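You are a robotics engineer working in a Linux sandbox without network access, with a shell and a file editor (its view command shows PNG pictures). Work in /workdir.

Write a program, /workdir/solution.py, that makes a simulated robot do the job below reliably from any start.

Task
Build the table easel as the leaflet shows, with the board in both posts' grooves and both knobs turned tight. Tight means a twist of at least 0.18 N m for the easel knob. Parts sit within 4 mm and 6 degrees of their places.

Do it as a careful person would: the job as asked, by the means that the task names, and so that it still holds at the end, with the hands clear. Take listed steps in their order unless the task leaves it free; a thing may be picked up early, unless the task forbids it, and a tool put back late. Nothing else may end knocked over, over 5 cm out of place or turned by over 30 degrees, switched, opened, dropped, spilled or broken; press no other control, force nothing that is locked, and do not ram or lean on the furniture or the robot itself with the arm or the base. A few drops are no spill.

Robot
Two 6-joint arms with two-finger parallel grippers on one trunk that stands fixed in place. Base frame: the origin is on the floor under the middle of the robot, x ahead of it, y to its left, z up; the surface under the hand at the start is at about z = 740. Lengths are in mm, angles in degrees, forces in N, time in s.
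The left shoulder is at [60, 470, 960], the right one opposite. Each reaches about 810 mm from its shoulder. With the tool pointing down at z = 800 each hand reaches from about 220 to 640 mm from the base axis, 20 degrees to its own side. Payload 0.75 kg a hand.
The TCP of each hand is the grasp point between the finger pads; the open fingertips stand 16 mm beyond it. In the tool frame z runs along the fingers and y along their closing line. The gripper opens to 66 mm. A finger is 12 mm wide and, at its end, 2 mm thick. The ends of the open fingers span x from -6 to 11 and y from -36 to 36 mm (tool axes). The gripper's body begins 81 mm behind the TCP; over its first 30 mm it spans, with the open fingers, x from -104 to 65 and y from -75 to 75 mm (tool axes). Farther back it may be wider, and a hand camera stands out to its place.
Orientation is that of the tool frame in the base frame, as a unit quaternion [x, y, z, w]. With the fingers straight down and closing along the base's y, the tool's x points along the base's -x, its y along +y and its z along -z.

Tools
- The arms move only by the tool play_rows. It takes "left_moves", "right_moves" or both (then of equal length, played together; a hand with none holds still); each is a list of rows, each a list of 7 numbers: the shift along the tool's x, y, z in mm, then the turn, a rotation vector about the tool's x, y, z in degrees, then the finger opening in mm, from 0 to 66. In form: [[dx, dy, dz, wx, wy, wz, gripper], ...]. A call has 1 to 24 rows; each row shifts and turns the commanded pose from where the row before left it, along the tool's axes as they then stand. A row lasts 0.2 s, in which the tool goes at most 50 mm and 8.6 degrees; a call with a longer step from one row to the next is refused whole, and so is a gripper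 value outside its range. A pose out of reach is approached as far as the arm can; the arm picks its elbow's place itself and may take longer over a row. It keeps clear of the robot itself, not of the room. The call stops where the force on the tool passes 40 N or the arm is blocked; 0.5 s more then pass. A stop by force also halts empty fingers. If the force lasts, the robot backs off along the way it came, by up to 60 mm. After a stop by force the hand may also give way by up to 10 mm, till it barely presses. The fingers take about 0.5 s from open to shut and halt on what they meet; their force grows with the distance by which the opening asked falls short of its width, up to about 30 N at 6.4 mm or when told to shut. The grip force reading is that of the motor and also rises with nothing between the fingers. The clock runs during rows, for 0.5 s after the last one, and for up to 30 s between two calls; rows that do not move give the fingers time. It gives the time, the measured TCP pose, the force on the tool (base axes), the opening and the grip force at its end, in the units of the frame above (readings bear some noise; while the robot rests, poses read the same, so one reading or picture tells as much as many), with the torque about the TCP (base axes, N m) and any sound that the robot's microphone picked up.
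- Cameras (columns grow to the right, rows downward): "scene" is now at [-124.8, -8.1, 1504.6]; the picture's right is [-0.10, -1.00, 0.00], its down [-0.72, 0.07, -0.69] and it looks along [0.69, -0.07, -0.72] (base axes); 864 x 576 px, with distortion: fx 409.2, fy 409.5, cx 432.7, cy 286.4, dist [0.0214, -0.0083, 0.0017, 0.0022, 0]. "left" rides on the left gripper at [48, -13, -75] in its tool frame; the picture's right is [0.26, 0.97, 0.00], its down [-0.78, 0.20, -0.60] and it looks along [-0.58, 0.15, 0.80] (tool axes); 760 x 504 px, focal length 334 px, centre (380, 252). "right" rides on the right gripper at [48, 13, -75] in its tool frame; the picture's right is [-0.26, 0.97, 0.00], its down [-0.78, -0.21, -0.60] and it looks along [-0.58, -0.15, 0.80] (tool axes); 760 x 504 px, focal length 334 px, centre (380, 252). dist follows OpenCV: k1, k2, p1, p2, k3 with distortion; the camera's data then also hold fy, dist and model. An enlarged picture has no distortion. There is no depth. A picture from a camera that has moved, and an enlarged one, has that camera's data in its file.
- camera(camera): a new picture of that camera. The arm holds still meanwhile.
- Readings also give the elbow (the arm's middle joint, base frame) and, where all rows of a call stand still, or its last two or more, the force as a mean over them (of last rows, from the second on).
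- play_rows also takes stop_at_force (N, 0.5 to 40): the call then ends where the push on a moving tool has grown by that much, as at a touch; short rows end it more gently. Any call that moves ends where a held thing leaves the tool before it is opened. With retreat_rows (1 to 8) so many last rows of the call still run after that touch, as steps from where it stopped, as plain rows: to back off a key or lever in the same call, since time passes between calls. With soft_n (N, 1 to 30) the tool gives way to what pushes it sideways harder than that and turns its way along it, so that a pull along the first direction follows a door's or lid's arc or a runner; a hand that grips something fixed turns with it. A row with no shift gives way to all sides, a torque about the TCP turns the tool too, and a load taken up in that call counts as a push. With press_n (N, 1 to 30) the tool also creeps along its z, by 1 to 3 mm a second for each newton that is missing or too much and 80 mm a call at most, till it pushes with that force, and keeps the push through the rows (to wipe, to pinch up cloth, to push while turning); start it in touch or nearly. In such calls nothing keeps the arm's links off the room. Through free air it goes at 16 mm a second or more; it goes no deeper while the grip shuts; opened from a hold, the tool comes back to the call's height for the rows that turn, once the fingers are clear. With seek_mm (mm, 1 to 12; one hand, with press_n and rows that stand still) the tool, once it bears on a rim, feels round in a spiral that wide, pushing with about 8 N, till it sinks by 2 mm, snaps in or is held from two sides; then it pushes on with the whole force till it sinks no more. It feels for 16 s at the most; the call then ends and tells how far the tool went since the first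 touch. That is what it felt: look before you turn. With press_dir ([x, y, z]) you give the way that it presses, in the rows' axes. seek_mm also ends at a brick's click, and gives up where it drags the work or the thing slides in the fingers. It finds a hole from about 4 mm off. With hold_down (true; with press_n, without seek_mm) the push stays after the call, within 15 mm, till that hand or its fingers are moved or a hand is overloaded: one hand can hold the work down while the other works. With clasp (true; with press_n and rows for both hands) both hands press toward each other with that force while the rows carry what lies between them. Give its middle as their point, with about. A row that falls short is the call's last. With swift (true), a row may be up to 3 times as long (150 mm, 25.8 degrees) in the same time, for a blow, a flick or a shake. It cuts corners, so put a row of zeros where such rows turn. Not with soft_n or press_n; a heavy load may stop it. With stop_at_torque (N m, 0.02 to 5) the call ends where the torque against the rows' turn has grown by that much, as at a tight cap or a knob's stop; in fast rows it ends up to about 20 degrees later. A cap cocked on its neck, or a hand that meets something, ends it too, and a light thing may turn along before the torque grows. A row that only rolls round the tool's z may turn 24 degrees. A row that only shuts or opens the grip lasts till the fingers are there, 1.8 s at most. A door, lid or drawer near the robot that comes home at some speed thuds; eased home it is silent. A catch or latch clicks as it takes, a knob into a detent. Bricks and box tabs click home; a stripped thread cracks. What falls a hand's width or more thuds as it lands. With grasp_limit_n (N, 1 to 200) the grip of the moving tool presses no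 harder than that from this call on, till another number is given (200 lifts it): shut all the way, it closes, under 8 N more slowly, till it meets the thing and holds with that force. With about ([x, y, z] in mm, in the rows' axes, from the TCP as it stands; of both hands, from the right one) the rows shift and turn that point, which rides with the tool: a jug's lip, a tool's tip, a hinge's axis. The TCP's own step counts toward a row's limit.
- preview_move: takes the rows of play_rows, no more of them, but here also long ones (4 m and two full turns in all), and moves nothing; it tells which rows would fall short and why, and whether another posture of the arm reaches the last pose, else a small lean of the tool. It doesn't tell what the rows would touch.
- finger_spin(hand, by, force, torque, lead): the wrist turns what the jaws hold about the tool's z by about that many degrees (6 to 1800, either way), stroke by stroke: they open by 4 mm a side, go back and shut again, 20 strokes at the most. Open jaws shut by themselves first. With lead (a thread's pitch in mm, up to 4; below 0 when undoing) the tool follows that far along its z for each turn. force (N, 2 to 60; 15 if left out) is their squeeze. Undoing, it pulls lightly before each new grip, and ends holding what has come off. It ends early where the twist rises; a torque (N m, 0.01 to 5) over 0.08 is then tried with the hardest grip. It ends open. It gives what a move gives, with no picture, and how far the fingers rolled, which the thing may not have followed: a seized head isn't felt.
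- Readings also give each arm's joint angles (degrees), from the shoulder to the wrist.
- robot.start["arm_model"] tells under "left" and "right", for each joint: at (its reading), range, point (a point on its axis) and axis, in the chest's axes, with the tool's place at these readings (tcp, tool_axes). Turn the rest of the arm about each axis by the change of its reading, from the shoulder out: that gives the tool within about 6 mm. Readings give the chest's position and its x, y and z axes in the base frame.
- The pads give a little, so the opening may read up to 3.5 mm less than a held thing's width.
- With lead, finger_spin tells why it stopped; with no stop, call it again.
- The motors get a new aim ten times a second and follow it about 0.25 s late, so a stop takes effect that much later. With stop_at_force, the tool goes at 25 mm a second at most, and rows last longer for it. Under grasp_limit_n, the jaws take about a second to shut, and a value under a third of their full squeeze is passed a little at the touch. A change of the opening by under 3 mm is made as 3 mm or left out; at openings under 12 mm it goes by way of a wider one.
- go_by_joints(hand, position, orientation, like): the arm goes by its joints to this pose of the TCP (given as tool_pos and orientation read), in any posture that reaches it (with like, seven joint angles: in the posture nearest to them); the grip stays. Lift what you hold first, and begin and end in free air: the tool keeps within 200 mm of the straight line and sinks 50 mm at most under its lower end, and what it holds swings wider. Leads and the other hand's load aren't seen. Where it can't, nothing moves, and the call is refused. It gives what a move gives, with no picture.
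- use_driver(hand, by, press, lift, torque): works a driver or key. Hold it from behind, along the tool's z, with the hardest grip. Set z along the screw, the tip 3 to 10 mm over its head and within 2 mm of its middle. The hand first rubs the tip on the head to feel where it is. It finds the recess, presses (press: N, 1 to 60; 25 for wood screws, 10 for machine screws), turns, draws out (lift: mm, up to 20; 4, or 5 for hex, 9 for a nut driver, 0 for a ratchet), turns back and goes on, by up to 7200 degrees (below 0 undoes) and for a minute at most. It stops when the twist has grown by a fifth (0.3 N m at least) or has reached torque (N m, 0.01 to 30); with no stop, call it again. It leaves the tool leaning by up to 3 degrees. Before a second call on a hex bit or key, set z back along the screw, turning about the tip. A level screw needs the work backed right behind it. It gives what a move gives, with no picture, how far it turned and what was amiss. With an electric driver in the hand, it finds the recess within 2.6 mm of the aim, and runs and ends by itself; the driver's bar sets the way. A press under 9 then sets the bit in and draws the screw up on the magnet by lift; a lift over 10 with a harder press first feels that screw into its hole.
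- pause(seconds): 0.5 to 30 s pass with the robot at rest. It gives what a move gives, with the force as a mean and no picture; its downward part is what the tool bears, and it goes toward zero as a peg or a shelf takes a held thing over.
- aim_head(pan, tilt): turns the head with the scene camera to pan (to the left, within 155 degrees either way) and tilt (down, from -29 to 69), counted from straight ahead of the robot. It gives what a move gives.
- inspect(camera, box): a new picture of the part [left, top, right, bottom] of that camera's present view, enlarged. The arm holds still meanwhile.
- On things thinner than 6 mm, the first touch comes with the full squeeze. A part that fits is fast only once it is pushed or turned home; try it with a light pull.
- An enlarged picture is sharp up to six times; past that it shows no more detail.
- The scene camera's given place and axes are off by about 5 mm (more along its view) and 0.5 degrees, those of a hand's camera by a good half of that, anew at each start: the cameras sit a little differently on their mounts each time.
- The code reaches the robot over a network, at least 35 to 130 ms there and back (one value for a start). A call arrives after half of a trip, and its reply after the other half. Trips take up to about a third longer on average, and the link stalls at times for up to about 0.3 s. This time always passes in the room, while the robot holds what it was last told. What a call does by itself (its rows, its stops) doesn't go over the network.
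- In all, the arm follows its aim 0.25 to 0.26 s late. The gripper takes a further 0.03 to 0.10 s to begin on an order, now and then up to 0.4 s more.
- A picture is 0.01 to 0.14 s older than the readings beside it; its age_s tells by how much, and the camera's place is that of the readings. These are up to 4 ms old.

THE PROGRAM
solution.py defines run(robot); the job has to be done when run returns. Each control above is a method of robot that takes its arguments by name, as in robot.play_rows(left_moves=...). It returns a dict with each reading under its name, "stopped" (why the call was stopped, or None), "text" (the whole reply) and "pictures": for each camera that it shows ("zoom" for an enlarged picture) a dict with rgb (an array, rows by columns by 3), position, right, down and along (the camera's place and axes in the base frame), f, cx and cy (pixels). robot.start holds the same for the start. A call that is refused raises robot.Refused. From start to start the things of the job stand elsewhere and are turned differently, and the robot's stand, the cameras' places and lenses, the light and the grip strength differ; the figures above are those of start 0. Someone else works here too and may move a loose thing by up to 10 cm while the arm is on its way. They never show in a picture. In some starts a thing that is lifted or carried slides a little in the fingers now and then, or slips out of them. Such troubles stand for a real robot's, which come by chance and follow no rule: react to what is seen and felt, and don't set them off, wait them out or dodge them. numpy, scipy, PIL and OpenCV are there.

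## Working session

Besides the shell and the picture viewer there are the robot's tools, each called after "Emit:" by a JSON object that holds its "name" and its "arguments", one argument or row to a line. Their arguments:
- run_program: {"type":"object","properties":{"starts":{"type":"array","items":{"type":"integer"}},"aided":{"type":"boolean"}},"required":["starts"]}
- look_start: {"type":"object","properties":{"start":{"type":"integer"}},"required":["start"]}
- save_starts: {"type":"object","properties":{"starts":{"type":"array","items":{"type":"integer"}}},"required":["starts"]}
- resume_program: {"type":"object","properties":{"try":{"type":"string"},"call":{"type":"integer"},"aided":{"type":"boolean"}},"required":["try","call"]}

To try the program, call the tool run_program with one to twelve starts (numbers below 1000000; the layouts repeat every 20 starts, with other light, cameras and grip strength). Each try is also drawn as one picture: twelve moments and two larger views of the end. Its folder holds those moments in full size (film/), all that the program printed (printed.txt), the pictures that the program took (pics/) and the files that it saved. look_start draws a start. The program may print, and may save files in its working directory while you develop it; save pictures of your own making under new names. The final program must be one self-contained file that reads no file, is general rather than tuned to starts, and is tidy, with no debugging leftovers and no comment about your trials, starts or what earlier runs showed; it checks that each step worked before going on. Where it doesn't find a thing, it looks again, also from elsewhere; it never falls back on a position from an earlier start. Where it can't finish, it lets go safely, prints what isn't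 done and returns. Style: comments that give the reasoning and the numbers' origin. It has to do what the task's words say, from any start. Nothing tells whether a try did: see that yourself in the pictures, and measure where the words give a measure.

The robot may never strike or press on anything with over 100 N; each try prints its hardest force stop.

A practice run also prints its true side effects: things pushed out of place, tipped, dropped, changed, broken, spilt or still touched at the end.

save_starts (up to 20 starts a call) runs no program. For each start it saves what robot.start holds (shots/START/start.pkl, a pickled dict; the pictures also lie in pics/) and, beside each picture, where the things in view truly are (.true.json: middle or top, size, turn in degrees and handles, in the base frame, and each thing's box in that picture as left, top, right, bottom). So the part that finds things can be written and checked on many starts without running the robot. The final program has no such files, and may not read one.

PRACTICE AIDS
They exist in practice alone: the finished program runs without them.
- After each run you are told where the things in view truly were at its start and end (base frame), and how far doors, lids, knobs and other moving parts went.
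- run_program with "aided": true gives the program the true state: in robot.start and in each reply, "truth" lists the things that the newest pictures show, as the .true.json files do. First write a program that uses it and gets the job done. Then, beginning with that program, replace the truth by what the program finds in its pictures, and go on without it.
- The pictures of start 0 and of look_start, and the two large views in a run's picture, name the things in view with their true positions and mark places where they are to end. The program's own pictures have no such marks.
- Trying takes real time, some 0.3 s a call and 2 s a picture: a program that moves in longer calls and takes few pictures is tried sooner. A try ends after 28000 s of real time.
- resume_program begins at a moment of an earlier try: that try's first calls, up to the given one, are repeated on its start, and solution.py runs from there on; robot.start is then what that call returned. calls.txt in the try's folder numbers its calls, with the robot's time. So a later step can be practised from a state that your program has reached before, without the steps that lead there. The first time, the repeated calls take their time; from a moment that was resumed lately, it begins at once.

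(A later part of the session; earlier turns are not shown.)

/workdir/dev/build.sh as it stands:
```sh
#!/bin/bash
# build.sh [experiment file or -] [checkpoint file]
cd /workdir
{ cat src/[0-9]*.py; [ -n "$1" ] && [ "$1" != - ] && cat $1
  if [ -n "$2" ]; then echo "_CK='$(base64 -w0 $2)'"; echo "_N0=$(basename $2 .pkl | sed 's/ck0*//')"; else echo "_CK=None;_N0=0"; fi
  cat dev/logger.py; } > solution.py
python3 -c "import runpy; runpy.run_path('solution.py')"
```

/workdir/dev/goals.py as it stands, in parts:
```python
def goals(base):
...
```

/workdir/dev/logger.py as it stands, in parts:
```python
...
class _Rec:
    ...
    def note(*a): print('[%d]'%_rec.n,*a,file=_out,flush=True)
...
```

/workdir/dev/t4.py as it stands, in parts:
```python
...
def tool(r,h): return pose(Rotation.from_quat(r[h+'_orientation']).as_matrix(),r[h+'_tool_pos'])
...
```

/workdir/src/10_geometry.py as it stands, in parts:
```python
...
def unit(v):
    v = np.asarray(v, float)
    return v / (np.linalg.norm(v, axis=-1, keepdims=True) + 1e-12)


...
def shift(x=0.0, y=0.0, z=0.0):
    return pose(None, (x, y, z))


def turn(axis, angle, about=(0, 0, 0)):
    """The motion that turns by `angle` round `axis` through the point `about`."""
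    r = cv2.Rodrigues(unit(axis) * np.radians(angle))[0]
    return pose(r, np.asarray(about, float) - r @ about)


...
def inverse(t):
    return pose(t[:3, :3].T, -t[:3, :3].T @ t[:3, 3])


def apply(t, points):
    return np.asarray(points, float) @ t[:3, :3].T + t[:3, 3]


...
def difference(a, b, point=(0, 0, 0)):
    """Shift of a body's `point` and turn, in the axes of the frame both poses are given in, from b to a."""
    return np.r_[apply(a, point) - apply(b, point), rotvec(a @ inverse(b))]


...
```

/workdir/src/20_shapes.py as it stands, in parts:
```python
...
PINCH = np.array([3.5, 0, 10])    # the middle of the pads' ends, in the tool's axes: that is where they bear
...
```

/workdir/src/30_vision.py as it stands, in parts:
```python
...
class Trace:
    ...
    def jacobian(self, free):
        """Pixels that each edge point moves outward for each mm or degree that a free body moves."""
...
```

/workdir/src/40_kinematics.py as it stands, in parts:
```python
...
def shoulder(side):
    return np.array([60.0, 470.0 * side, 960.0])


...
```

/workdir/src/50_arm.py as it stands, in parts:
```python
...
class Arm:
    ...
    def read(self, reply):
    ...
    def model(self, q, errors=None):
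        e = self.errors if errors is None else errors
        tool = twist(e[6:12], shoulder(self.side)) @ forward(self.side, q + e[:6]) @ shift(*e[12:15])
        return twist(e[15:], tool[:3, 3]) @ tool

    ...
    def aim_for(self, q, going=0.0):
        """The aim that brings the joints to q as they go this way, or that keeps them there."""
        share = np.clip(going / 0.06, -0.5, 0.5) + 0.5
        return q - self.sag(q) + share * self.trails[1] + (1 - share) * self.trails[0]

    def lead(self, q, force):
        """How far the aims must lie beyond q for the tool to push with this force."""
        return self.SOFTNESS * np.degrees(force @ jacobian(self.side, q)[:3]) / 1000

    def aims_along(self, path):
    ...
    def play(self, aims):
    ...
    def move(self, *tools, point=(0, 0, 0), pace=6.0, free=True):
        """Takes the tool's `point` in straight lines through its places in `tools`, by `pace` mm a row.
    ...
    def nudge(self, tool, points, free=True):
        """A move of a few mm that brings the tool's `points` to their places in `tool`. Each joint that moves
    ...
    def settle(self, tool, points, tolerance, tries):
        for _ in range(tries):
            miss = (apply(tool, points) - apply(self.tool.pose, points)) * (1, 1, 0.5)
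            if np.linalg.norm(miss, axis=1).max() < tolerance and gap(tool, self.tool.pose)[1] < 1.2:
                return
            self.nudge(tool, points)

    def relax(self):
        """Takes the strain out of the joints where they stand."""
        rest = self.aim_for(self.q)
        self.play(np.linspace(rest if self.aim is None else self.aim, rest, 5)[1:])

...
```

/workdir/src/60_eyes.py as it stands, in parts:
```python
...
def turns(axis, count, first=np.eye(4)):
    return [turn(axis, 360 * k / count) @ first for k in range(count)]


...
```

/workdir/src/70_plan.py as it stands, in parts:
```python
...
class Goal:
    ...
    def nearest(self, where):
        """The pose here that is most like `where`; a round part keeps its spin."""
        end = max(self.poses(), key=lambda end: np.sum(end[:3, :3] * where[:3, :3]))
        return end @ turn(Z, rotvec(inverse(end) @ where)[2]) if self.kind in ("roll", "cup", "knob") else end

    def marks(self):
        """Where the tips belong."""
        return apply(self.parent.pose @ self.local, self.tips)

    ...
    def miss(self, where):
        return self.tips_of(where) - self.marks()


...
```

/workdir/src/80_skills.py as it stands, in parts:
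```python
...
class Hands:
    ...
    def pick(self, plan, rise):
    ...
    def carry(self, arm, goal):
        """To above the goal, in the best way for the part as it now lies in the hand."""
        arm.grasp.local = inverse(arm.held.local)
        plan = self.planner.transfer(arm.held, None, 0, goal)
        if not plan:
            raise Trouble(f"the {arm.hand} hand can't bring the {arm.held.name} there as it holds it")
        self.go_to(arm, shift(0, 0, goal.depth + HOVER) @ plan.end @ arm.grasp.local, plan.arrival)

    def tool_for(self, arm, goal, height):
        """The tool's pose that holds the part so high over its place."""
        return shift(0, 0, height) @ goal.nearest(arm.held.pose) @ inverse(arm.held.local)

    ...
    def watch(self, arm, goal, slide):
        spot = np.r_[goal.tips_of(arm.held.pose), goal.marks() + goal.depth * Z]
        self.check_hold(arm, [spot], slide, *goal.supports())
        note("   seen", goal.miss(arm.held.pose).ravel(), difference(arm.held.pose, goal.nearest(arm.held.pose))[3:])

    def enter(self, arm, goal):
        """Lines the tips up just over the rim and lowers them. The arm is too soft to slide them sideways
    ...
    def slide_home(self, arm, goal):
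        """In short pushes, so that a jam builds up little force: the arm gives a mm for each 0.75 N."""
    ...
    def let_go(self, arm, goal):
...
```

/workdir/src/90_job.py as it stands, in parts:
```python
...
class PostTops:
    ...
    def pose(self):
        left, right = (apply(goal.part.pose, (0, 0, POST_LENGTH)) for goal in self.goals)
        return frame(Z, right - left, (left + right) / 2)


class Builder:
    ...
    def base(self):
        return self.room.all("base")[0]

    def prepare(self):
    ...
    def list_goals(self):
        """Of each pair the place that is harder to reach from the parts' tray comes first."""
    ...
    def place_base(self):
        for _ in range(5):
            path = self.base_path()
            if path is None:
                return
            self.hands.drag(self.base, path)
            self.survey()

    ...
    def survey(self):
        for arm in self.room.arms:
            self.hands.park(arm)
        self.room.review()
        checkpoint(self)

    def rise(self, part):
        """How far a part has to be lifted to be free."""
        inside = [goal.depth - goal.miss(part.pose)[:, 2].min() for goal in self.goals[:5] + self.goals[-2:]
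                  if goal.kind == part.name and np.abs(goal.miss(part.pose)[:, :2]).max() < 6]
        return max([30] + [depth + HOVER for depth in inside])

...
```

View /workdir/dev/a.png

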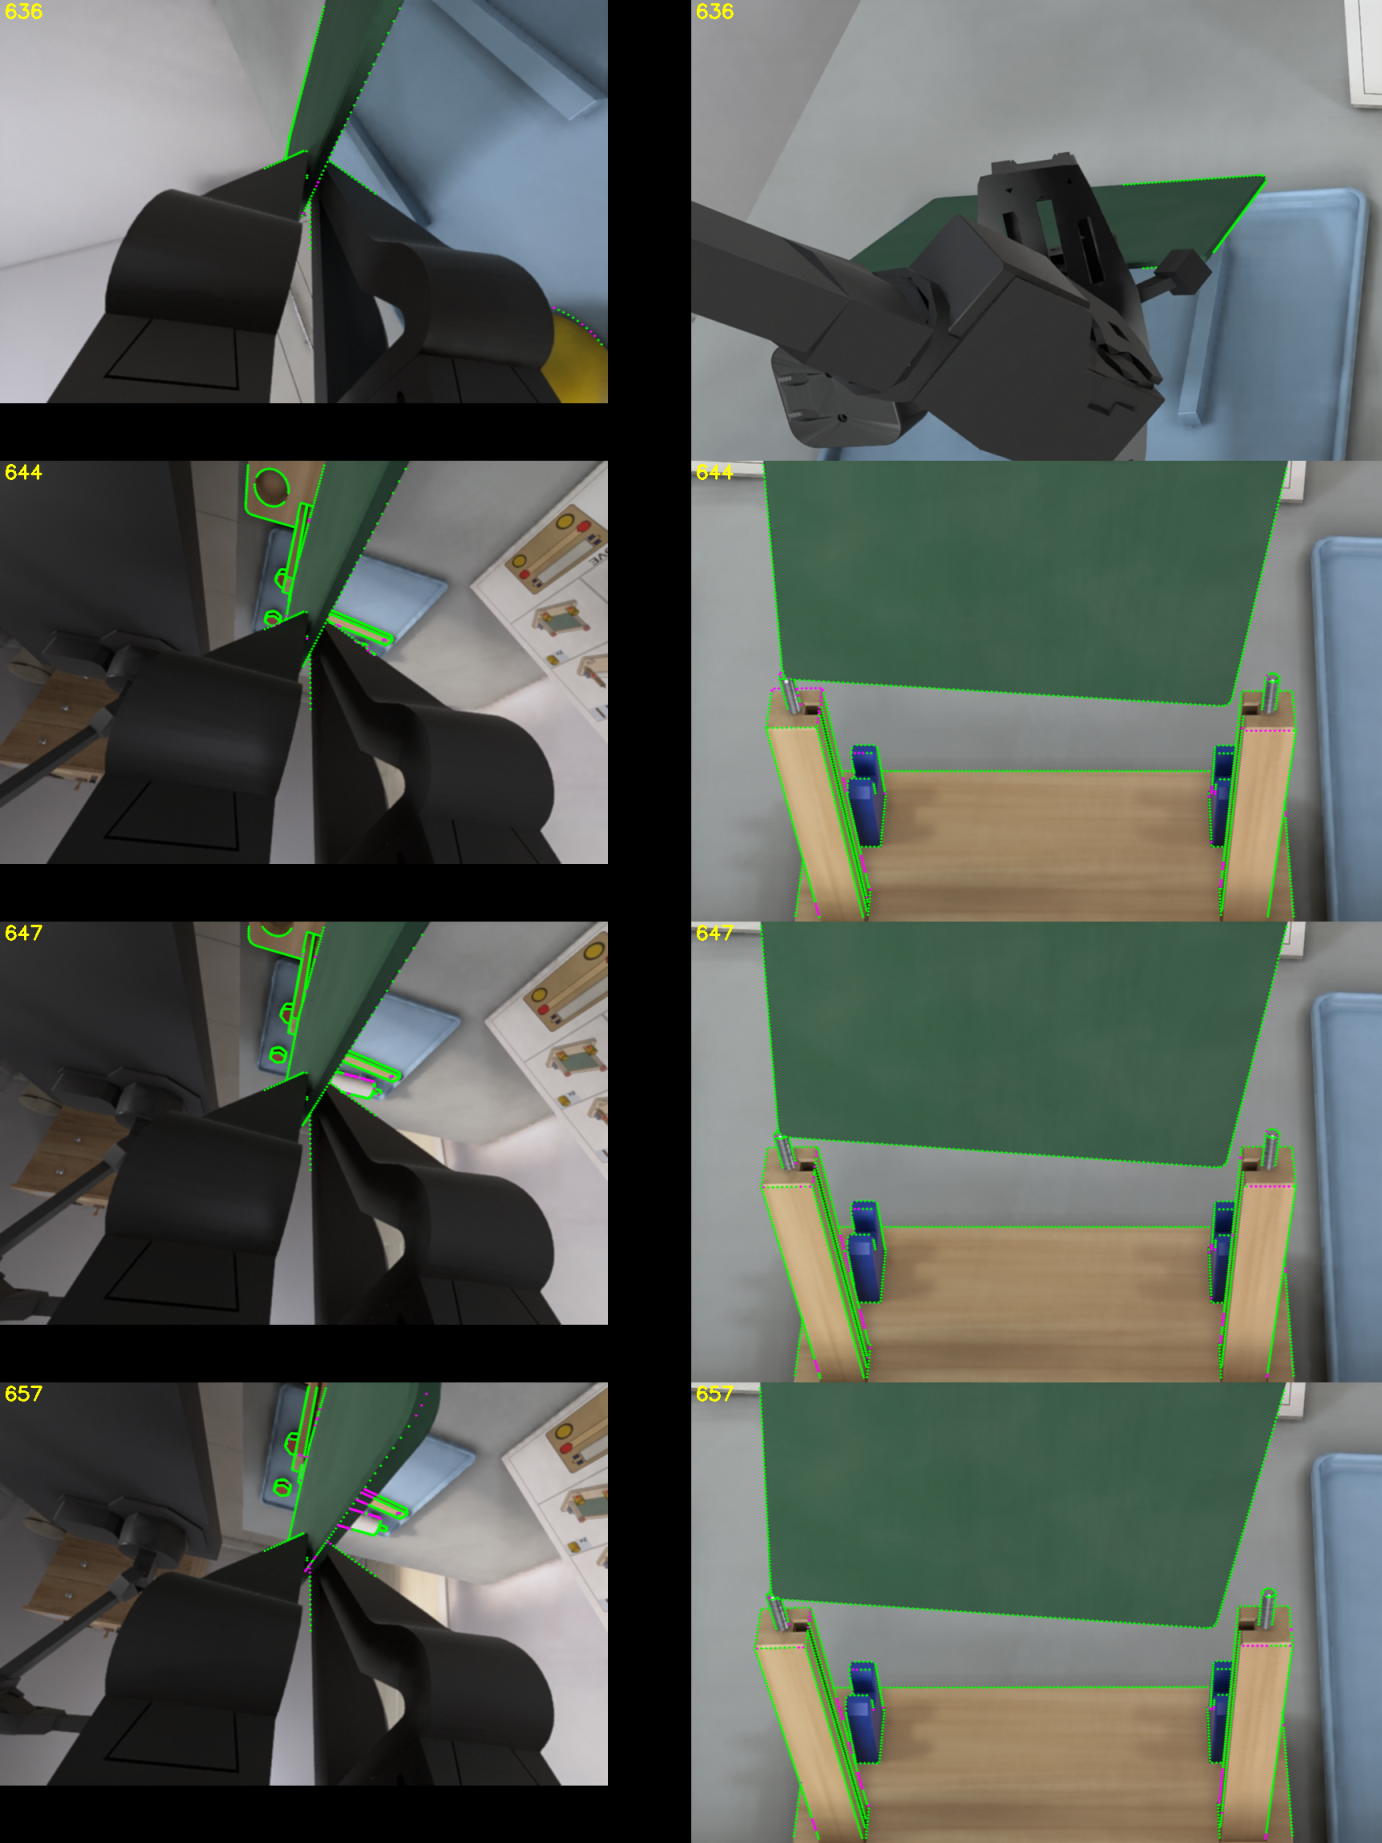

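```bash
cd /workdir && for s in 0 7 8; do echo start $s; grep "PLAN\|TEST" runs/016_start$s/notes.txt | cut -c1-260; done
```

```text
start 0
[67] PLAN left post -> left post 4.8 right [  0.   0. 160.] [  18.   36.   87.    3.   55. -156.] [  46.   34.  108.  -47.  -65. -147.]
[95] TEST plain (0, 0) [ 0.19  0.58 24.27] [-0.26 -0.61 12.76] [-0.63 -0.11 12.79] [-0.96  0.73 -0.01] base [337.08 -63.91] 
[107] TEST seek (0, 0) [-0.29 -0.04 24.13] [1.71 3.59 1.07] [-0.25 -0.02  0.84] [-0.43  0.38 -0.61] base [336.99 -63.85] stopped in row 5 (right hand): it sank and bears again, or is held from two sides; the commanded pose is now the measured one time_s: 148.8
[117] TEST sweep (0, 0) [-2.3   2.19 26.69] [ 0.36 -0.81 12.49] [-0.41  0.01 12.36] [ 0.34  0.07 -0.37] base [337.06 -63.81] 
[128] TEST plain (1.5, 0) [-0.03 -1.64 24.72] [-0.62 -1.53 14.58] [-0.64 -0.26 14.8 ] [0.29 0.14 0.05] base [337.14 -63.86] 
[140] TEST seek (1.5, 0) [-1.39 -1.   25.57] [ 1.61  4.47 -0.36] [-0.82 -0.03  0.49] [1.03 0.31 0.94] base [337.68 -66.65] None time_s: 212.9 left_tool_pos: [254.5, 519.1, 1047.7] left_orientation: [-0.006, 1.0, -0.001, 0.02] left_wrist_force: [0.6, 0.0, 0.1] 
[151] TEST sweep (1.5, 0) [-2.28  0.32 25.4 ] [-0.77 -2.64 10.18] [-0.45 -0.32 10.06] [0.88 0.13 0.19] base [337.76 -66.64] 
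[162] TEST plain (0, 1.5) [ 2.05 -0.08 24.45] [ 3.1   4.29 22.48] [ 2.73  0.69 22.64] [-0.56  0.16  0.  ] base [337.79 -66.61] 
[170] TEST seek (0, 1.5) [ 1.88 -0.13 24.35] [ 4.5   4.75 20.12] [ 5.51  0.22 22.87] [ 1.73 -1.52  0.34] base [337.9  -66.57] None time_s: 271.0 left_tool_pos: [254.5, 519.1, 1047.8] left_orientation: [-0.006, 1.0, -0.001, 0.02] left_wrist_force: [-0.8, -0.3, 
[180] TEST sweep (0, 1.5) [-1.61  2.54 26.39] [ 1.82  4.01 23.24] [ 0.75  2.97 22.92] [0.98 0.16 0.06] base [337.93 -66.64] 
[192] TEST plain (-1.5, 0) [-0.46  0.55 22.88] [ 2.48  5.3  22.92] [ 2.39  4.64 22.96] [ 0.14  0.21 -0.09] base [337.98 -66.56] 
[199] TEST seek (-1.5, 0) [ 0.55  1.59 24.9 ] [-1.36  2.97  1.1 ] [-0.39 -0.14  0.78] [ 0.25 -0.7   0.4 ] base [338.01 -66.56] stopped in row 5 (right hand): it sank and bears again, or is held from two sides; the commanded pose is now the measured one time_s:
[209] TEST sweep (-1.5, 0) [-2.4   4.05 26.61] [ 2.03  5.21 23.19] [ 0.96  4.6  21.27] [ 1.07  0.18 -0.33] base [338.04 -66.57] 
[221] TEST plain (0, -1.5) [-1.81 -1.09 22.3 ] [ 0.17  4.   20.79] [-0.16  0.54 20.57] [-1.12  0.41  0.41] base [338.12 -66.53] 
[228] TEST seek (0, -1.5) [-1.86 -0.24 24.88] [-1.59  5.64  2.36] [-0.43 -0.14  2.68] [-0.22 -0.31 -0.38] base [335.85 -65.89] None time_s: 371.9 left_tool_pos: [254.5, 519.2, 1047.8] left_orientation: [-0.006, 1.0, -0.001, 0.02] left_wrist_force: [-0.5, 0.1, 
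[240] TEST sweep (0, -1.5) [-4.15  2.11 25.92] [-0.86 -0.66 12.06] [-0.66 -0.11 11.72] [ 0.41  0.   -0.67] base [335.78 -65.83] 
[250] TEST plain (0, 0) [ 0.35 -0.13 24.7 ] [ 0.52  2.53 21.12] [ 0.03  0.5  21.22] [-0.19  0.56  0.12] base [335.85 -65.81] 
[257] TEST seek (0, 0) [-0.44  0.43 24.8 ] [-2.68 -3.44  0.43] [-0.95 -0.61  0.74] [-1.64 -0.38  0.42] base [336.66 -65.34] None time_s: 429.9 left_tool_pos: [254.5, 519.1, 1047.8] left_orientation: [-0.006, 1.0, -0.001, 0.02] left_wrist_force: [-0.1, 0.2, 0.5
[268] TEST sweep (0, 0) [-2.2   3.16 27.02] [-0.46 -1.99  9.61] [-0.66 -0.14  9.82] [ 0.42  0.72 -0.29] base [335.11 -64.92] 
start 7
[80] PLAN left post -> left post 3.7 right [  0.   0. 130.] [  26.   38.   83.    3.   67. -155.] [  54.   35.  105.  -52.  -50. -150.]
[110] TEST plain (0, 0) [ 1.15 -0.82 23.68] [ 1.69  4.07 23.53] [ 1.93  1.34 23.67] [-0.04 -0.42 -0.06] base [302.83 -30.81] 
[119] TEST seek (0, 0) [-0.18  0.17 24.07] [ 4.16  7.85 22.02] [ 3.55  1.87 23.35] [ 0.82 -0.95 -2.89] base [302.99 -30.8 ] None time_s: 193.2 left_tool_pos: [249.2, 521.6, 1048.2] left_orientation: [0.018, 1.0, 0.017, -0.002] left_wrist_force: [0.7, -0.3, 0.4
[131] TEST sweep (0, 0) [-3.51  2.35 24.41] [ 3.05  5.17 23.62] [ 1.67  3.82 23.45] [ 0.45 -0.01 -0.04] base [302.97 -30.73] 
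[138] TEST plain (1.5, 0) [-0.05 -1.58 23.34] [ 0.12  1.48 21.66] [-0.76 -0.14 21.65] [ 0.16  0.38 -0.21] base [302.87 -30.82] 
[148] TEST seek (1.5, 0) [ 0.42 -1.78 24.04] [ 3.64  6.31 21.32] [ 4.33  0.18 21.13] [ 0.3  -1.29  0.12] base [302.96 -30.84] None time_s: 250.2 left_tool_pos: [249.1, 521.6, 1048.3] left_orientation: [0.019, 1.0, 0.017, -0.002] left_wrist_force: [0.2, -1.1, -
[158] TEST sweep (1.5, 0) [-2.55  1.62 25.76] [ 0.15  1.26 18.02] [-0.76 -0.22 17.78] [-0.15  0.18 -0.02] base [303.17 -30.78] 
[167] TEST plain (0, 1.5) [ 1.02 -0.01 24.29] [ 4.49  4.42 23.21] [ 4.05  3.49 23.28] [-0.01  0.09 -0.45] base [303.12 -30.68] 
[175] TEST seek (0, 1.5) [ 1.85 -0.18 24.07] [ 5.53  8.6  21.53] [ 4.28  2.12 21.27] [ 0.45 -0.5  -0.49] base [303.05 -30.79] None time_s: 304.0 left_tool_pos: [249.1, 521.6, 1048.3] left_orientation: [0.019, 1.0, 0.017, -0.002] left_wrist_force: [0.1, 0.6, 0.
[187] TEST sweep (0, 1.5) [-0.04  2.99 28.7 ] [ 1.04  4.17 22.53] [ 0.51  0.98 22.29] [-0.27  0.15  0.24] base [303.17 -30.77] 
[198] TEST plain (-1.5, 0) [-0.08  1.07 24.02] [ 1.06  6.59 22.41] [ 0.25  0.66 22.14] [-1.68  0.19  0.57] base [303.21 -30.77] 
[206] TEST seek (-1.5, 0) [-0.1   1.74 24.68] [-11.25  -1.44  22.19] [-10.92   6.36  22.34] [ 0.39 -0.99  5.  ] base [303.34 -30.79] None time_s: 366.0 left_tool_pos: [249.1, 521.6, 1048.3] left_orientation: [0.019, 1.0, 0.017, -0.001] left_wrist_force: [-0.3,
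[218] TEST sweep (-1.5, 0) [ 0.8   5.34 31.67] [-0.92  6.33 23.07] [-1.17  5.88 22.13] [ 0.97 -0.4   0.65] base [303.38 -30.74] 
[227] TEST plain (0, -1.5) [-1.65  0.47 24.05] [-0.74  1.58 19.09] [-0.82 -0.17 19.27] [-0.5   0.57  0.34] base [303.41 -30.71] 
[235] TEST seek (0, -1.5) [-1.1  -0.32 24.76] [-17.83   8.34  21.03] [-17.91   7.68  22.17] [ 1.3  -1.28  3.97] base [303.48 -30.71] None time_s: 414.7 left_tool_pos: [249.1, 521.6, 1048.3] left_orientation: [0.019, 1.0, 0.017, -0.001] left_wrist_force: [-0.8,
[247] TEST sweep (0, -1.5) [-1.14  3.37 31.94] [-1.29  5.45 21.97] [-1.12  5.09 21.84] [ 1.09 -0.4   0.13] base [303.43 -30.74] 
[259] TEST plain (0, 0) [-0.25  0.96 25.46] [-0.85  1.42 20.31] [-0.85 -0.18 20.46] [-0.61  0.13  0.32] base [303.56 -30.64] 
[266] TEST seek (0, 0) [-0.57  0.11 24.73] [-10.76   2.85  22.41] [-10.84   2.82  22.59] [ 0.34 -0.63  4.36] base [303.49 -30.67] None time_s: 468.0 left_tool_pos: [249.1, 521.6, 1048.3] left_orientation: [0.019, 1.0, 0.017, -0.001] left_wrist_force: [0.5, 0.6
start 8
[81] PLAN left post -> left post 4.0 right [  0.   0. 160.] [  28.   46.   68.   -0.   65. -147.] [  55.   43.   88.  -47.  -53. -145.]
[114] TEST plain (0, 0) [ 0.74 -0.27 24.5 ] [ 0.73  3.26 22.28] [ 0.79  0.94 22.32] [-0.58  0.26  0.07] base [326.41  25.57] 
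[120] TEST seek (0, 0) [-0.15 -0.33 24.64] [0.53 5.29 1.06] [-0.24 -0.15  1.03] [-0.53 -0.24  0.15] base [326.28  25.42] stopped in row 5 (right hand): it sank and bears again, or is held from two sides; the commanded pose is now the measured one time_s: 170.9
[131] TEST sweep (0, 0) [-2.49  1.9  25.42] [ 0.3  -0.05 11.89] [-0.5  -0.12 11.53] [ 0.01  0.13 -0.03] base [326.28  25.5 ] 
[139] TEST plain (1.5, 0) [-0.02 -1.16 24.79] [ 0.45  2.39 21.15] [-0.5  -0.29 21.38] [-0.53  0.5  -0.39] base [326.25  25.41] 
[150] TEST seek (1.5, 0) [-0.61 -1.42 24.8 ] [ 4.05 11.22 -0.8 ] [-0.58 -0.24  1.49] [-0.42  0.82  0.13] base [326.1   24.63] None time_s: 229.9 left_tool_pos: [253.7, 528.3, 1048.0] left_orientation: [0.004, 0.999, 0.036, -0.014] left_wrist_force: [0.1, -0.9,
[160] TEST sweep (1.5, 0) [-2.6   0.37 25.81] [-1.66 -1.68 10.12] [-0.51 -0.11 10.  ] [ 0.52 -0.25  0.42] base [326.09  24.68] 
[171] TEST plain (0, 1.5) [ 1.26 -0.28 24.01] [ 2.51  4.33 23.45] [ 1.28  1.42 23.59] [-0.26  0.14 -0.02] base [326.23  24.55] 
[179] TEST seek (0, 1.5) [ 1.28  0.38 24.54] [-0.52  2.94  4.47] [-0.24 -0.12  4.97] [-0.11 -0.61  0.95] base [326.03  24.54] stopped in row 5 (right hand): it sank and bears again, or is held from two sides; the commanded pose is now the measured one time_s: 
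[191] TEST sweep (0, 1.5) [-1.22  2.26 25.77] [ 2.75  5.   23.54] [ 1.6   5.   23.48] [ 1.26 -0.07  0.07] base [326.06  24.59] 
[200] TEST plain (-1.5, 0) [-0.35  1.06 24.34] [ 0.83  6.22 23.68] [ 1.15  0.83 22.39] [-1.27  0.14  0.2 ] base [326.05  24.5 ] 
[207] TEST seek (-1.5, 0) [ 0.21  1.1  23.56] [-1.38 -5.34  2.5 ] [-0.55 -0.1   2.96] [-0.1  -0.02  0.43] base [325.9   24.49] stopped in row 5 (right hand): it sank and bears again, or is held from two sides; the commanded pose is now the measured one time_s:
[216] TEST sweep (-1.5, 0) [-2.57  4.46 26.16] [ 1.37  5.97 24.71] [-0.03  6.82 25.26] [ 1.73  0.15 -0.11] base [325.94  24.58] 
[223] TEST plain (0, -1.5) [-1.38  0.07 24.23] [-1.79 -1.32 13.33] [-1.01 -0.43 13.25] [-0.15  0.19  0.23] base [325.83  24.6 ] 
[231] TEST seek (0, -1.5) [-1.09  0.36 24.7 ] [0.86 3.73 6.33] [ 0.15 -0.11  3.36] [ 0.83 -1.38 -0.77] base [325.41  23.51] None time_s: 364.2 left_tool_pos: [253.7, 528.3, 1048.0] left_orientation: [0.004, 0.999, 0.036, -0.014] left_wrist_force: [0.0, 0.4, -0
[243] TEST sweep (0, -1.5) [-5.95 -0.2  19.09] [-3.75  2.15 15.97] [-1.55 -0.5  16.02] [-1.28  0.24 -0.89] base [325.21  21.13] 
[253] TEST plain (0, 0) [-0.    0.32 25.29] [ 1.24  4.07 22.9 ] [ 0.08  0.52 21.71] [-0.35  0.75 -0.8 ] base [323.95  21.13] 
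[263] TEST seek (0, 0) [-0.39  0.   25.08] [ 1.51 10.61  8.02] [-0.18 -0.54  7.84] [-1.53 -0.12 -0.37] base [324.26  22.29] None time_s: 428.2 left_tool_pos: [253.7, 528.3, 1048.1] left_orientation: [0.004, 0.999, 0.036, -0.014] left_wrist_force: [-0.9, -0.2, 
[275] TEST sweep (0, 0) [-2.63  2.5  26.71] [ 3.47  4.19 23.31] [ 1.77  4.43 23.07] [ 1.43  0.24 -1.67] base [325.04  22.17] 
[304] PLAN right post -> socket 7.1 right [  0.   0. 100.] [36. 44. 72. -0. 63. 41.] [ 34.  36. 124. -58. -80.  19.]
[400] PLAN right post -> right post 0.8 right [  0.   0. 115.] [ 56.  28.  78.  -0.  73. -33.] [ 55.  27.  81.  -0.  71. 147.]
[504] PLAN right fork -> right fork 10.7 left [-0.01 -3.23 54.  ] [-12.  46.  84. -10.  94. 164.] [ -51.   44.   77.  -49.   35. -101.]
[581] PLAN left fork -> left fork 7.3 left [-0.02 -2.46 46.01] [-27.  33.  98.  -5.  68. -24.] [-27.  36. 116.  82. -60. -31.]
[624] PLAN board -> board 15.0 left [-23.9    0.    66.72] [-46.  26. 136. -78. -58. -59.] [-54.  21.  57.  -8.  87.  37.]
```

```bash
cd /workdir && grep -v "cand\|nudge\|  fit" runs/016_start8/notes.txt | cut -c1-170 | awk -F'[][]' '$2>=255 && $2<=624' | grep -v TEST | tail -100
```

```text
[368]    pushed 5 [ 2.72  2.62 24.33]
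[371]    seen [ 0.31 -2.7  28.11] [-1.3  -0.19 -0.2 ]
[372]    settled [-0.47  1.11 24.03]
[373]    pushed 6 [-0.34  4.3  24.14]
[376]    seen [-0.43 -3.6  26.69] [-2.08  0.   -0.08]
[379]    settled [-0.25 -1.14 24.74]
[380]    pushed 7 [-1.74 -0.24 16.2 ]
[382]    seen [-1.81 -0.03 16.53] [ 0.22 -0.13  0.11]
[383]    slid [-1.42  2.57  3.28]
[384]    slid [-1.31  2.63  3.25]
[386]    seen [-1.56  0.35  2.22] [-0.15  0.02  0.81]
[387]    slid [-1.47  3.39  2.22]
[389]    seen [-1.56  0.33  2.36] [-0.16 -0.01  0.62]
[390]    slid [-1.3   3.29  2.29]
[392]    seen [-1.69  0.43  2.59] [-0.02 -0.01  0.72]
[397] END post [-0.55  0.14  1.27] [0.03 0.19 0.67]
[400]    refind knob 0.99 [ -2.59 -18.44   3.46  -1.    -2.19 -11.17]
[400] CHECKPOINT
[400] PLAN right post -> right post 0.8 right [  0.   0. 115.] [ 56.  28.  78.  -0.  73. -33.] [ 55.  27.  81.  -0.  71. 147.]
[409] at grasp [ 0.74 -0.8  -0.88 -0.09  0.02 -0.03]
[410] closed 21.0 22
[413] lifted 21.0 [-0.76 -0.16 -0.68 -0.49 -0.02  0.69]
[416]    seen [ 0.52 -3.06 35.4 ] [ 0.62  0.39 -2.43]
[419]    seen [ 0.54  1.26 24.69] [ 0.29 -0.1   0.19]
[425]    settled [-1.1  -2.18 23.57]
[426]    pushed 0 [-0.53  0.29 21.98]
[429]    seen [ 0.74 -0.84 26.62] [-0.24  0.09  0.53]
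[434]    settled [-0.31  0.56 24.34]
[435]    pushed 1 [ 0.37  1.38 23.46]
[438]    seen [ 2.26  1.07 28.15] [ 0.22 -0.3   0.04]
[442]    settled [-0.3   0.44 25.09]
[443]    pushed 2 [ 0.12  1.11 23.01]
[446]    seen [ 3.87  1.37 26.55] [ 0.03 -0.58  0.16]
[451]    settled [ 0.58 -0.05 24.22]
[452]    pushed 3 [ 1.9   1.67 22.82]
[455]    seen [ 0.43  1.77 27.67] [ 0.19 -0.07 -0.34]
[461]    settled [-0.04  0.01 25.31]
[462]    pushed 4 [-0.96 -0.3  21.14]
[465]    seen [ 2.77  1.46 26.52] [ 0.62 -0.21  0.19]
[469]    settled [ 0.42 -0.78 24.55]
[470]    pushed 5 [-0.12 -0.28 21.38]
[473]    seen [ 1.28  1.52 27.89] [ 0.26 -0.1   0.57]
[479]    settled [ 2.43  4.39 25.84]
[480]    pushed 6 [ 2.01  3.15 22.85]
[483]    seen [ 2.28  1.77 27.34] [ 0.04 -0.25  1.25]
[489]    settled [-0.34 -0.81 25.05]
[490]    pushed 7 [-0.47 -0.76 17.5 ]
[492]    seen [-0.07 -0.19 17.52] [-0.51  0.34 -0.4 ]
[493]    slid [0.06 0.92 0.93]
[494]    slid [-0.    0.8   0.93]
[496]    seen [-0.78 -0.62  0.6 ] [-0.37  0.23 -2.13]
[501] END post [-0.12 -0.09  0.48] [0.04 0.05 0.12]
[504] CHECKPOINT
[504] PLAN right fork -> right fork 10.7 left [-0.01 -3.23 54.  ] [-12.  46.  84. -10.  94. 164.] [ -51.   44.   77.  -49.   35. -101.]
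[514] at grasp [-0.91  0.07  0.17  0.25  0.07 -0.12]
[515] closed 32.8 34
[518] lifted 32.8 [ 0.46  0.19 -0.71 -0.15 -0.05  0.22]
[524]    refind base 0.95 [-0.28 -0.07  1.   -0.26 -0.23 -0.13]
[524]    seen [-1.61  0.69 34.56] [ 1.06 -0.4  -0.49]
[527]    seen [-0.72 -0.44 25.53] [ 0.13  0.08 -0.15]
[533]    settled [-0.57 -0.13 24.75]
[534]    pushed 0 [ 0.44 -0.87 20.27]
[537]    seen [-1.78  1.4  24.41] [ 0.39  0.09 -0.31]
[543]    settled [ 1.33 -1.73 26.64]
[544]    pushed 1 [ 2.66 -1.33 21.95]
[547]    seen [-0.58  0.08 25.43] [-0.35  0.39  0.49]
[550]    settled [ 0.56  0.31 24.23]
[551]    pushed 2 [-0.22 -0.17 19.74]
[554]    seen [-0.97 -0.42 24.43] [ 0.02 -0.08 -0.02]
[556]    settled [ 0.73  0.22 24.94]
[557]    pushed 3 [ 0.15  0.06 19.33]
[559]    seen [ 0.04  0.15 19.53] [ 0.31  0.09 -0.46]
[562]    seen [-1.3  -0.33 25.61] [-0.73 -0.03  0.1 ]
[564]    settled [-0.07  0.16 24.77]
[565]    pushed 4 [-0.56 -0.06 16.71]
[567]    seen [-0.64  0.05 16.71] [-0.19  0.32  0.08]
[568]    slid [ 0.81 -2.84  5.22]
[569]    slid [ 0.72 -2.51  4.84]
[571]    seen [ 0.13 -0.83  4.69] [ 1.37  0.14 -1.33]
[572]    slid [ 0.69 -1.83  0.67]
[577] END fork [ 0.15 -0.57 -0.37] [-0.36 -0.04 -0.97]
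[581] CHECKPOINT
[581] PLAN left fork -> left fork 7.3 left [-0.02 -2.46 46.01] [-27.  33.  98.  -5.  68. -24.] [-27.  36. 116.  82. -60. -31.]
[589] at grasp [-0.3  -0.74  0.42 -0.02  0.06 -0.05]
[590] closed 33.0 34
[593] lifted 33.0 [-0.03  0.11  0.26  0.18  0.18  0.49]
[594] REFUSED go_by_joints it found no way there; nothing moved
[595] REFUSED go_by_joints it found no way there; nothing moved
[600]    seen [-1.24 -0.48 32.68] [-1.2   0.79  1.19]
[603]    seen [-0.25 -0.15 27.76] [-0.1   0.09  0.07]
[604]    settled [ 0.03 -0.42 24.81]
[605]    pushed 0 [ 0.71 -0.99 20.66]
[608]    seen [-0.47  0.31 27.67] [0.48 0.1  0.15]
[613]    settled [ 0.14  0.23 24.68]
[614]    pushed 1 [-0.17  0.12 15.84]
[616]    seen [-0.07  0.43 15.2 ] [0.35 0.1  0.3 ]
[617]    slid [ 0.04  0.16 -0.45]
[622] END fork [ 0.01 -0.08 -0.27] [-0.06  0.33  0.16]
[624] CHECKPOINT
[624] PLAN board -> board 15.0 left [-23.9    0.    66.72] [-46.  26. 136. -78. -58. -59.] [-54.  21.  57.  -8.  87.  37.]
```

```bash
cd /workdir && python3 - <<'E'
import re
p='src/50_arm.py'; s=open(p).read()
s=s.replace('''    def lead(self, q, force):
        """How far the aims must lie beyond q for the tool to push with this force."""
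        return self.SOFTNESS * np.degrees(force @ jacobian(self.side, q)[:3]) / 1000
''','''    def speeds(self, q, point):
        """The shift of a point of the tool for a degree of each joint."""
        speeds = jacobian(self.side, q + self.errors[:6])
        return speeds[:3] + np.cross(np.radians(speeds[3:].T), self.model(q)[:3, :3] @ point).T

    def lead(self, q, force, point=PINCH):
        """How far the aims must lie beyond q for a point of the tool to push with this force."""
        return self.SOFTNESS * np.degrees(force @ self.speeds(q, point)) / 1000
''')
s=s.replace('''    def relax(self):''','''    def press(self, point, forces, shake):
        """Pushes straight down at a point of the tool, row by row with these forces. Aiming lower instead would
        push sideways too, as the joints differ in softness. Waist and wrist shake the point by `shake` mm."""
        speeds = self.speeds(self.q, point)
        going = np.zeros(6)
        going[1:3] = np.linalg.lstsq(speeds[:, 1:3], -Z, rcond=None)[0]
        swing = (self.FRICTION + np.minimum(shake / np.linalg.norm(speeds, axis=0), shake)) * (1, 0, 0, 1, 1, 1) * (shake > 0)
        periods = np.array([7, 1, 1, 9, 11, 5])
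        aims = [self.aim_for(self.q, going) + self.lead(self.q, -force * Z, point) + swing * np.sin(2 * np.pi * k / periods)
                for k, force in enumerate(forces)]
        self.play(aims + [self.aim_for(self.q, going) + self.lead(self.q, -forces[-1] * Z, point)] * 2)

    def relax(self):''')
open(p,'w').write(s)
E
cat > dev/e7.py <<'E'
def experiment(B):
    R,H=B.room,B.hands; B.prepare(); B.list_goals(); B.place_base(); rng=np.random.default_rng(1)
    for want in (3,4,4):
      plan=B.plan(B.goals[want]); arm,part,goal=plan.arm,plan.part,plan.goal
      H.pick(plan,B.rise(part)); H.carry(arm,goal); H.watch(arm,goal,1.5); D=goal.depth
      for rep in range(3):
       for way in ('press','shake2','shake3','tilt'):
        a=shift(*rng.normal(0,0.6,2))
        tips=H.tips(arm,goal); arm.move(H.tool_for(arm,goal,D+6),point=tips.mean(0),pace=4,free=False); H.watch(arm,goal,1); tips=H.tips(arm,goal)
        try:
          if way=='tilt':
            u=max((t[:3,:3]@B.base.pose[:3,:3]@unit([1,1,0]) for t in turns(Z,4)),key=lambda u:u@(shoulder(arm.side)-goal.marks()[0])); c=goal.marks()[0]+D*Z+15.5*u; T0=H.tool_for(arm,goal,D)
            def T(back,h,th): return a@shift(*-back*u+h*Z)@turn(np.cross(Z,u),th,c)@T0
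            cp=apply(inverse(T0),c)
            arm.move(T(5,6,0),T(5,4,18),point=cp,pace=4); H.watch(arm,goal,0.5); T0=H.tool_for(arm,goal,D); cp=apply(inverse(T0),c)
            arm.settle(T(5,2,18),[cp],1.5,2); m0=apply(arm.tool.pose,cp)-apply(T(5,0,18),cp)
            arm.move(T(5,-3.2,18),T(-4,-3.2,18),T(-4,-5,10),T(-4,-7.5,4),T(-2,-12,0),point=cp,pace=2,free=False)
          else:
            arm.settle(a@H.tool_for(arm,goal,D+2.5),tips,*((0.65,6) if way!='shake3' else (1.5,2)))
            arm.nudge(a@H.tool_for(arm,goal,D+(0 if way=='press' else 1)),tips,free=False); m0=goal.miss(part.pose).ravel()
            if way=='press': arm.press(tips[0],np.linspace(0,8,12),0)
            else: arm.press(tips[0],np.r_[np.linspace(0,3,46),np.linspace(3,8,24)],int(way[-1]))
          m1=goal.miss(part.pose).ravel(); H.watch(arm,goal,1.5)
          note('TEST',way,a[:2,3].round(1),m0.round(1),m1.round(1),goal.miss(part.pose).ravel().round(1),difference(part.pose,goal.nearest(part.pose))[3:].round(1),'base',B.base.pose[:2,3].round())
        except Trouble as e: note('TEST',way,e)
      arm.move(H.tool_for(arm,goal,D+8),point=tips.mean(0),pace=4,free=False)
      H.enter(arm,goal); H.slide_home(arm,goal); H.let_go(arm,goal)
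      if goal is B.goals[want]: goal.part=part
      B.survey()
      if B.goals[4].part: break
E
dev/build.sh dev/e7.py
```

```text
(no output)
```

Emit:
{"name": "run_program", "arguments": {
  "starts": [0,2,9,27]
}}

```text
start 0: the program ran to its end; ended at 1153 s after 649 calls; force stops 0; side effects: none; picture: runs/017_start0/film.png
truly, at the start (base frame, mm): easel base middle [418.0, -96.0, 755.0], turned -93.0 degrees; roll fork middle [348.0, 205.0, 750.0], turned -91.0 degrees; grooved post middle [462.0, -314.0, 755.0], turned -51.0 degrees; water cup middle [355.0, 338.0, 771.0], turned -95.0 degrees; roll fork middle [342.0, 137.0, 750.0], turned -98.0 degrees; grooved post middle [462.0, -368.0, 755.0], turned -51.0 degrees; water cup middle [349.0, 266.0, 771.0], turned -95.0 degrees; easel board middle [501.0, 225.0, 758.0], turned -95.0 degrees; easel rail middle [462.0, -426.0, 750.0], turned 1.0 degrees; paper roll middle [458.0, -504.0, 767.0], turned 1.0 degrees; easel knob middle [309.0, -349.0, 754.0], turned 91.0 degrees; easel knob middle [310.0, -429.0, 754.0], turned 91.0 degrees; easel tray middle [441.0, 230.0, 748.0], turned -95.0 degrees; easel tray middle [432.0, -418.0, 752.0], turned -89.0 degrees; leaflet middle [758.0, -142.0, 873.0], turned -85.0 degrees
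truly, at the end (base frame, mm): easel base middle [327.0, -92.0, 755.0], turned -86.0 degrees; roll fork middle [348.0, 205.0, 750.0], turned -91.0 degrees; grooved post middle [320.0, 8.0, 849.0], turned -86.0 degrees; water cup middle [355.0, 338.0, 771.0], turned -95.0 degrees; roll fork middle [342.0, 137.0, 750.0], turned -98.0 degrees; grooved post middle [334.0, -191.0, 849.0], turned 94.0 degrees; water cup middle [349.0, 266.0, 771.0], turned -95.0 degrees; easel board middle [501.0, 225.0, 758.0], turned -95.0 degrees; easel rail middle [462.0, -426.0, 750.0], turned 1.0 degrees; paper roll middle [458.0, -504.0, 767.0], turned 1.0 degrees; easel knob middle [309.0, -349.0, 754.0], turned 91.0 degrees; easel knob middle [310.0, -429.0, 754.0], turned 91.0 degrees; easel tray middle [432.0, -418.0, 752.0], turned -89.0 degrees
calls 645 wall 1672 s

start 2: the program ran to its end; ended at 1200 s after 678 calls; force stops 0; side effects: easel post1 is still touched; picture: runs/017_start2/film.png
truly, at the start (base frame, mm): easel base middle [425.0, -73.0, 755.0], turned -86.0 degrees; roll fork middle [367.0, 220.0, 750.0], turned -86.0 degrees; grooved post middle [471.0, -256.0, 755.0], turned -59.0 degrees; water cup middle [364.0, 353.0, 771.0], turned -90.0 degrees; roll fork middle [366.0, 152.0, 750.0], turned -93.0 degrees; grooved post middle [471.0, -310.0, 755.0], turned -59.0 degrees; water cup middle [363.0, 281.0, 771.0], turned -90.0 degrees; easel board middle [518.0, 251.0, 758.0], turned -90.0 degrees; easel rail middle [470.0, -368.0, 750.0], turned 0.0 degrees; paper roll middle [465.0, -446.0, 767.0], turned 0.0 degrees; easel knob middle [318.0, -290.0, 754.0], turned 90.0 degrees; easel knob middle [306.0, -447.0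, 754.0], turned 152.0 degrees; easel tray middle [440.0, -360.0, 752.0], turned -90.0 degrees; easel tray middle [458.0, 252.0, 748.0], turned -90.0 degrees; leaflet middle [771.0, -68.0, 873.0], turned -99.0 degrees
truly, at the end (base frame, mm): easel base middle [352.0, -33.0, 755.0], turned -89.0 degrees; roll fork middle [367.0, 220.0, 750.0], turned -86.0 degrees; grooved post middle [350.0, 66.0, 849.0], turned -89.0 degrees; water cup middle [364.0, 353.0, 771.0], turned -90.0 degrees; roll fork middle [366.0, 152.0, 750.0], turned -93.0 degrees; grooved post middle [348.0, -128.0, 874.0], turned 128.0 degrees; water cup middle [363.0, 281.0, 771.0], turned -90.0 degrees; easel board middle [518.0, 251.0, 758.0], turned -90.0 degrees; easel rail middle [470.0, -368.0, 750.0], turned 0.0 degrees; paper roll middle [465.0, -446.0, 767.0], turned 0.0 degrees; easel knob middle [318.0, -290.0, 754.0], turned 90.0 degrees; easel knob middle [306.0, -447.0, 754.0], turned 152.0 degrees; easel tray middle [440.0, -360.0, 752.0], turned -90.0 degrees; easel tray middle [458.0, 252.0, 748.0], turned -90.0 degrees; leaflet middle [771.0, -68.0, 873.0], turned -99.0 degrees
CRASH Trouble("the post isn't where it was expected")
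calls 674 wall 1750 s

start 9: the program ran to its end; ended at 839 s after 497 calls; force stops 0; side effects: easel post0 is still touched; picture: runs/017_start9/film.png
truly, at the start (base frame, mm): easel base middle [476.0, -2.0, 755.0], turned -93.0 degrees; roll fork middle [404.0, 288.0, 750.0], turned -77.0 degrees; grooved post middle [521.0, -206.0, 755.0], turned -60.0 degrees; water cup middle [378.0, 419.0, 771.0], turned -81.0 degrees; roll fork middle [415.0, 221.0, 750.0], turned -84.0 degrees; grooved post middle [521.0, -260.0, 755.0], turned -60.0 degrees; water cup middle [390.0, 348.0, 771.0], turned -81.0 degrees; easel board middle [547.0, 345.0, 758.0], turned -81.0 degrees; easel rail middle [520.0, -318.0, 750.0], turned 0.0 degrees; paper roll middle [515.0, -396.0, 767.0], turned 0.0 degrees; easel knob middle [368.0, -240.0, 754.0], turned 90.0 degrees; easel knob middle [368.0, -424.0, 754.0], turned -92.0 degrees; easel tray middle [488.0, 335.0, 748.0], turned -81.0 degrees; easel tray middle [490.0, -310.0, 752.0], turned -90.0 degrees
truly, at the end (base frame, mm): easel base middle [387.0, 7.0, 755.0], turned -88.0 degrees; roll fork middle [404.0, 288.0, 750.0], turned -77.0 degrees; grooved post middle [391.0, -93.0, 870.0], turned -89.0 degrees; water cup middle [378.0, 419.0, 771.0], turned -81.0 degrees; roll fork middle [415.0, 221.0, 750.0], turned -84.0 degrees; grooved post middle [384.0, 107.0, 849.0], turned -88.0 degrees; water cup middle [390.0, 348.0, 771.0], turned -81.0 degrees; easel board middle [547.0, 345.0, 758.0], turned -81.0 degrees; easel rail middle [520.0, -318.0, 750.0], turned 0.0 degrees; paper roll middle [515.0, -396.0, 767.0], turned 0.0 degrees; easel knob middle [368.0, -240.0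, 754.0], turned 90.0 degrees; easel knob middle [368.0, -424.0, 754.0], turned -92.0 degrees; easel tray middle [490.0, -310.0, 752.0], turned -90.0 degrees; easel tray middle [488.0, 335.0, 748.0], turned -81.0 degrees
CRASH Trouble("the post doesn't go in")
calls 493 wall 1123 s

start 27: the program ran to its end; ended at 1163 s after 640 calls; force stops 0; side effects: none; picture: runs/017_start27/film.png
truly, at the start (base frame, mm): easel base middle [405.0, -83.0, 755.0], turned -5.0 degrees; roll fork middle [324.0, 222.0, 750.0], turned -81.0 degrees; grooved post middle [433.0, -262.0, 755.0], turned -59.0 degrees; water cup middle [309.0, 353.0, 771.0], turned -85.0 degrees; roll fork middle [329.0, 154.0, 750.0], turned -88.0 degrees; grooved post middle [432.0, -316.0, 755.0], turned -59.0 degrees; water cup middle [315.0, 282.0, 771.0], turned -85.0 degrees; easel board middle [472.0, 266.0, 758.0], turned -85.0 degrees; easel rail middle [429.0, -374.0, 750.0], turned -2.0 degrees; paper roll middle [421.0, -451.0, 767.0], turned -2.0 degrees; easel knob middle [279.0, -291.0, 754.0], turned 88.0 degrees; easel knob middle [268.0, -424.0, 754.0], turned -77.0 degrees; easel tray middle [399.0, -365.0, 752.0], turned -92.0 degrees; easel tray middle [412.0, 261.0, 748.0], turned -85.0 degrees; leaflet middle [702.0, -104.0, 873.0], turned -90.0 degrees
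truly, at the end (base frame, mm): easel base middle [305.0, -31.0, 755.0], turned -91.0 degrees; roll fork middle [324.0, 222.0, 750.0], turned -81.0 degrees; grooved post middle [306.0, 69.0, 849.0], turned -91.0 degrees; water cup middle [309.0, 353.0, 771.0], turned -85.0 degrees; roll fork middle [329.0, 154.0, 750.0], turned -88.0 degrees; grooved post middle [304.0, -131.0, 849.0], turned 90.0 degrees; water cup middle [315.0, 282.0, 771.0], turned -85.0 degrees; easel board middle [472.0, 266.0, 758.0], turned -85.0 degrees; easel rail middle [429.0, -374.0, 750.0], turned -2.0 degrees; paper roll middle [421.0, -451.0, 767.0], turned -2.0 degrees; easel knob middle [277.0, -309.0, 754.0], turned 89.0 degrees; easel knob middle [268.0, -424.0, 754.0], turned -77.0 degrees; easel tray middle [399.0, -365.0, 752.0], turned -92.0 degrees; easel tray middle [412.0, 261.0, 748.0], turned -85.0 degrees
calls 640 wall 1676 s
```

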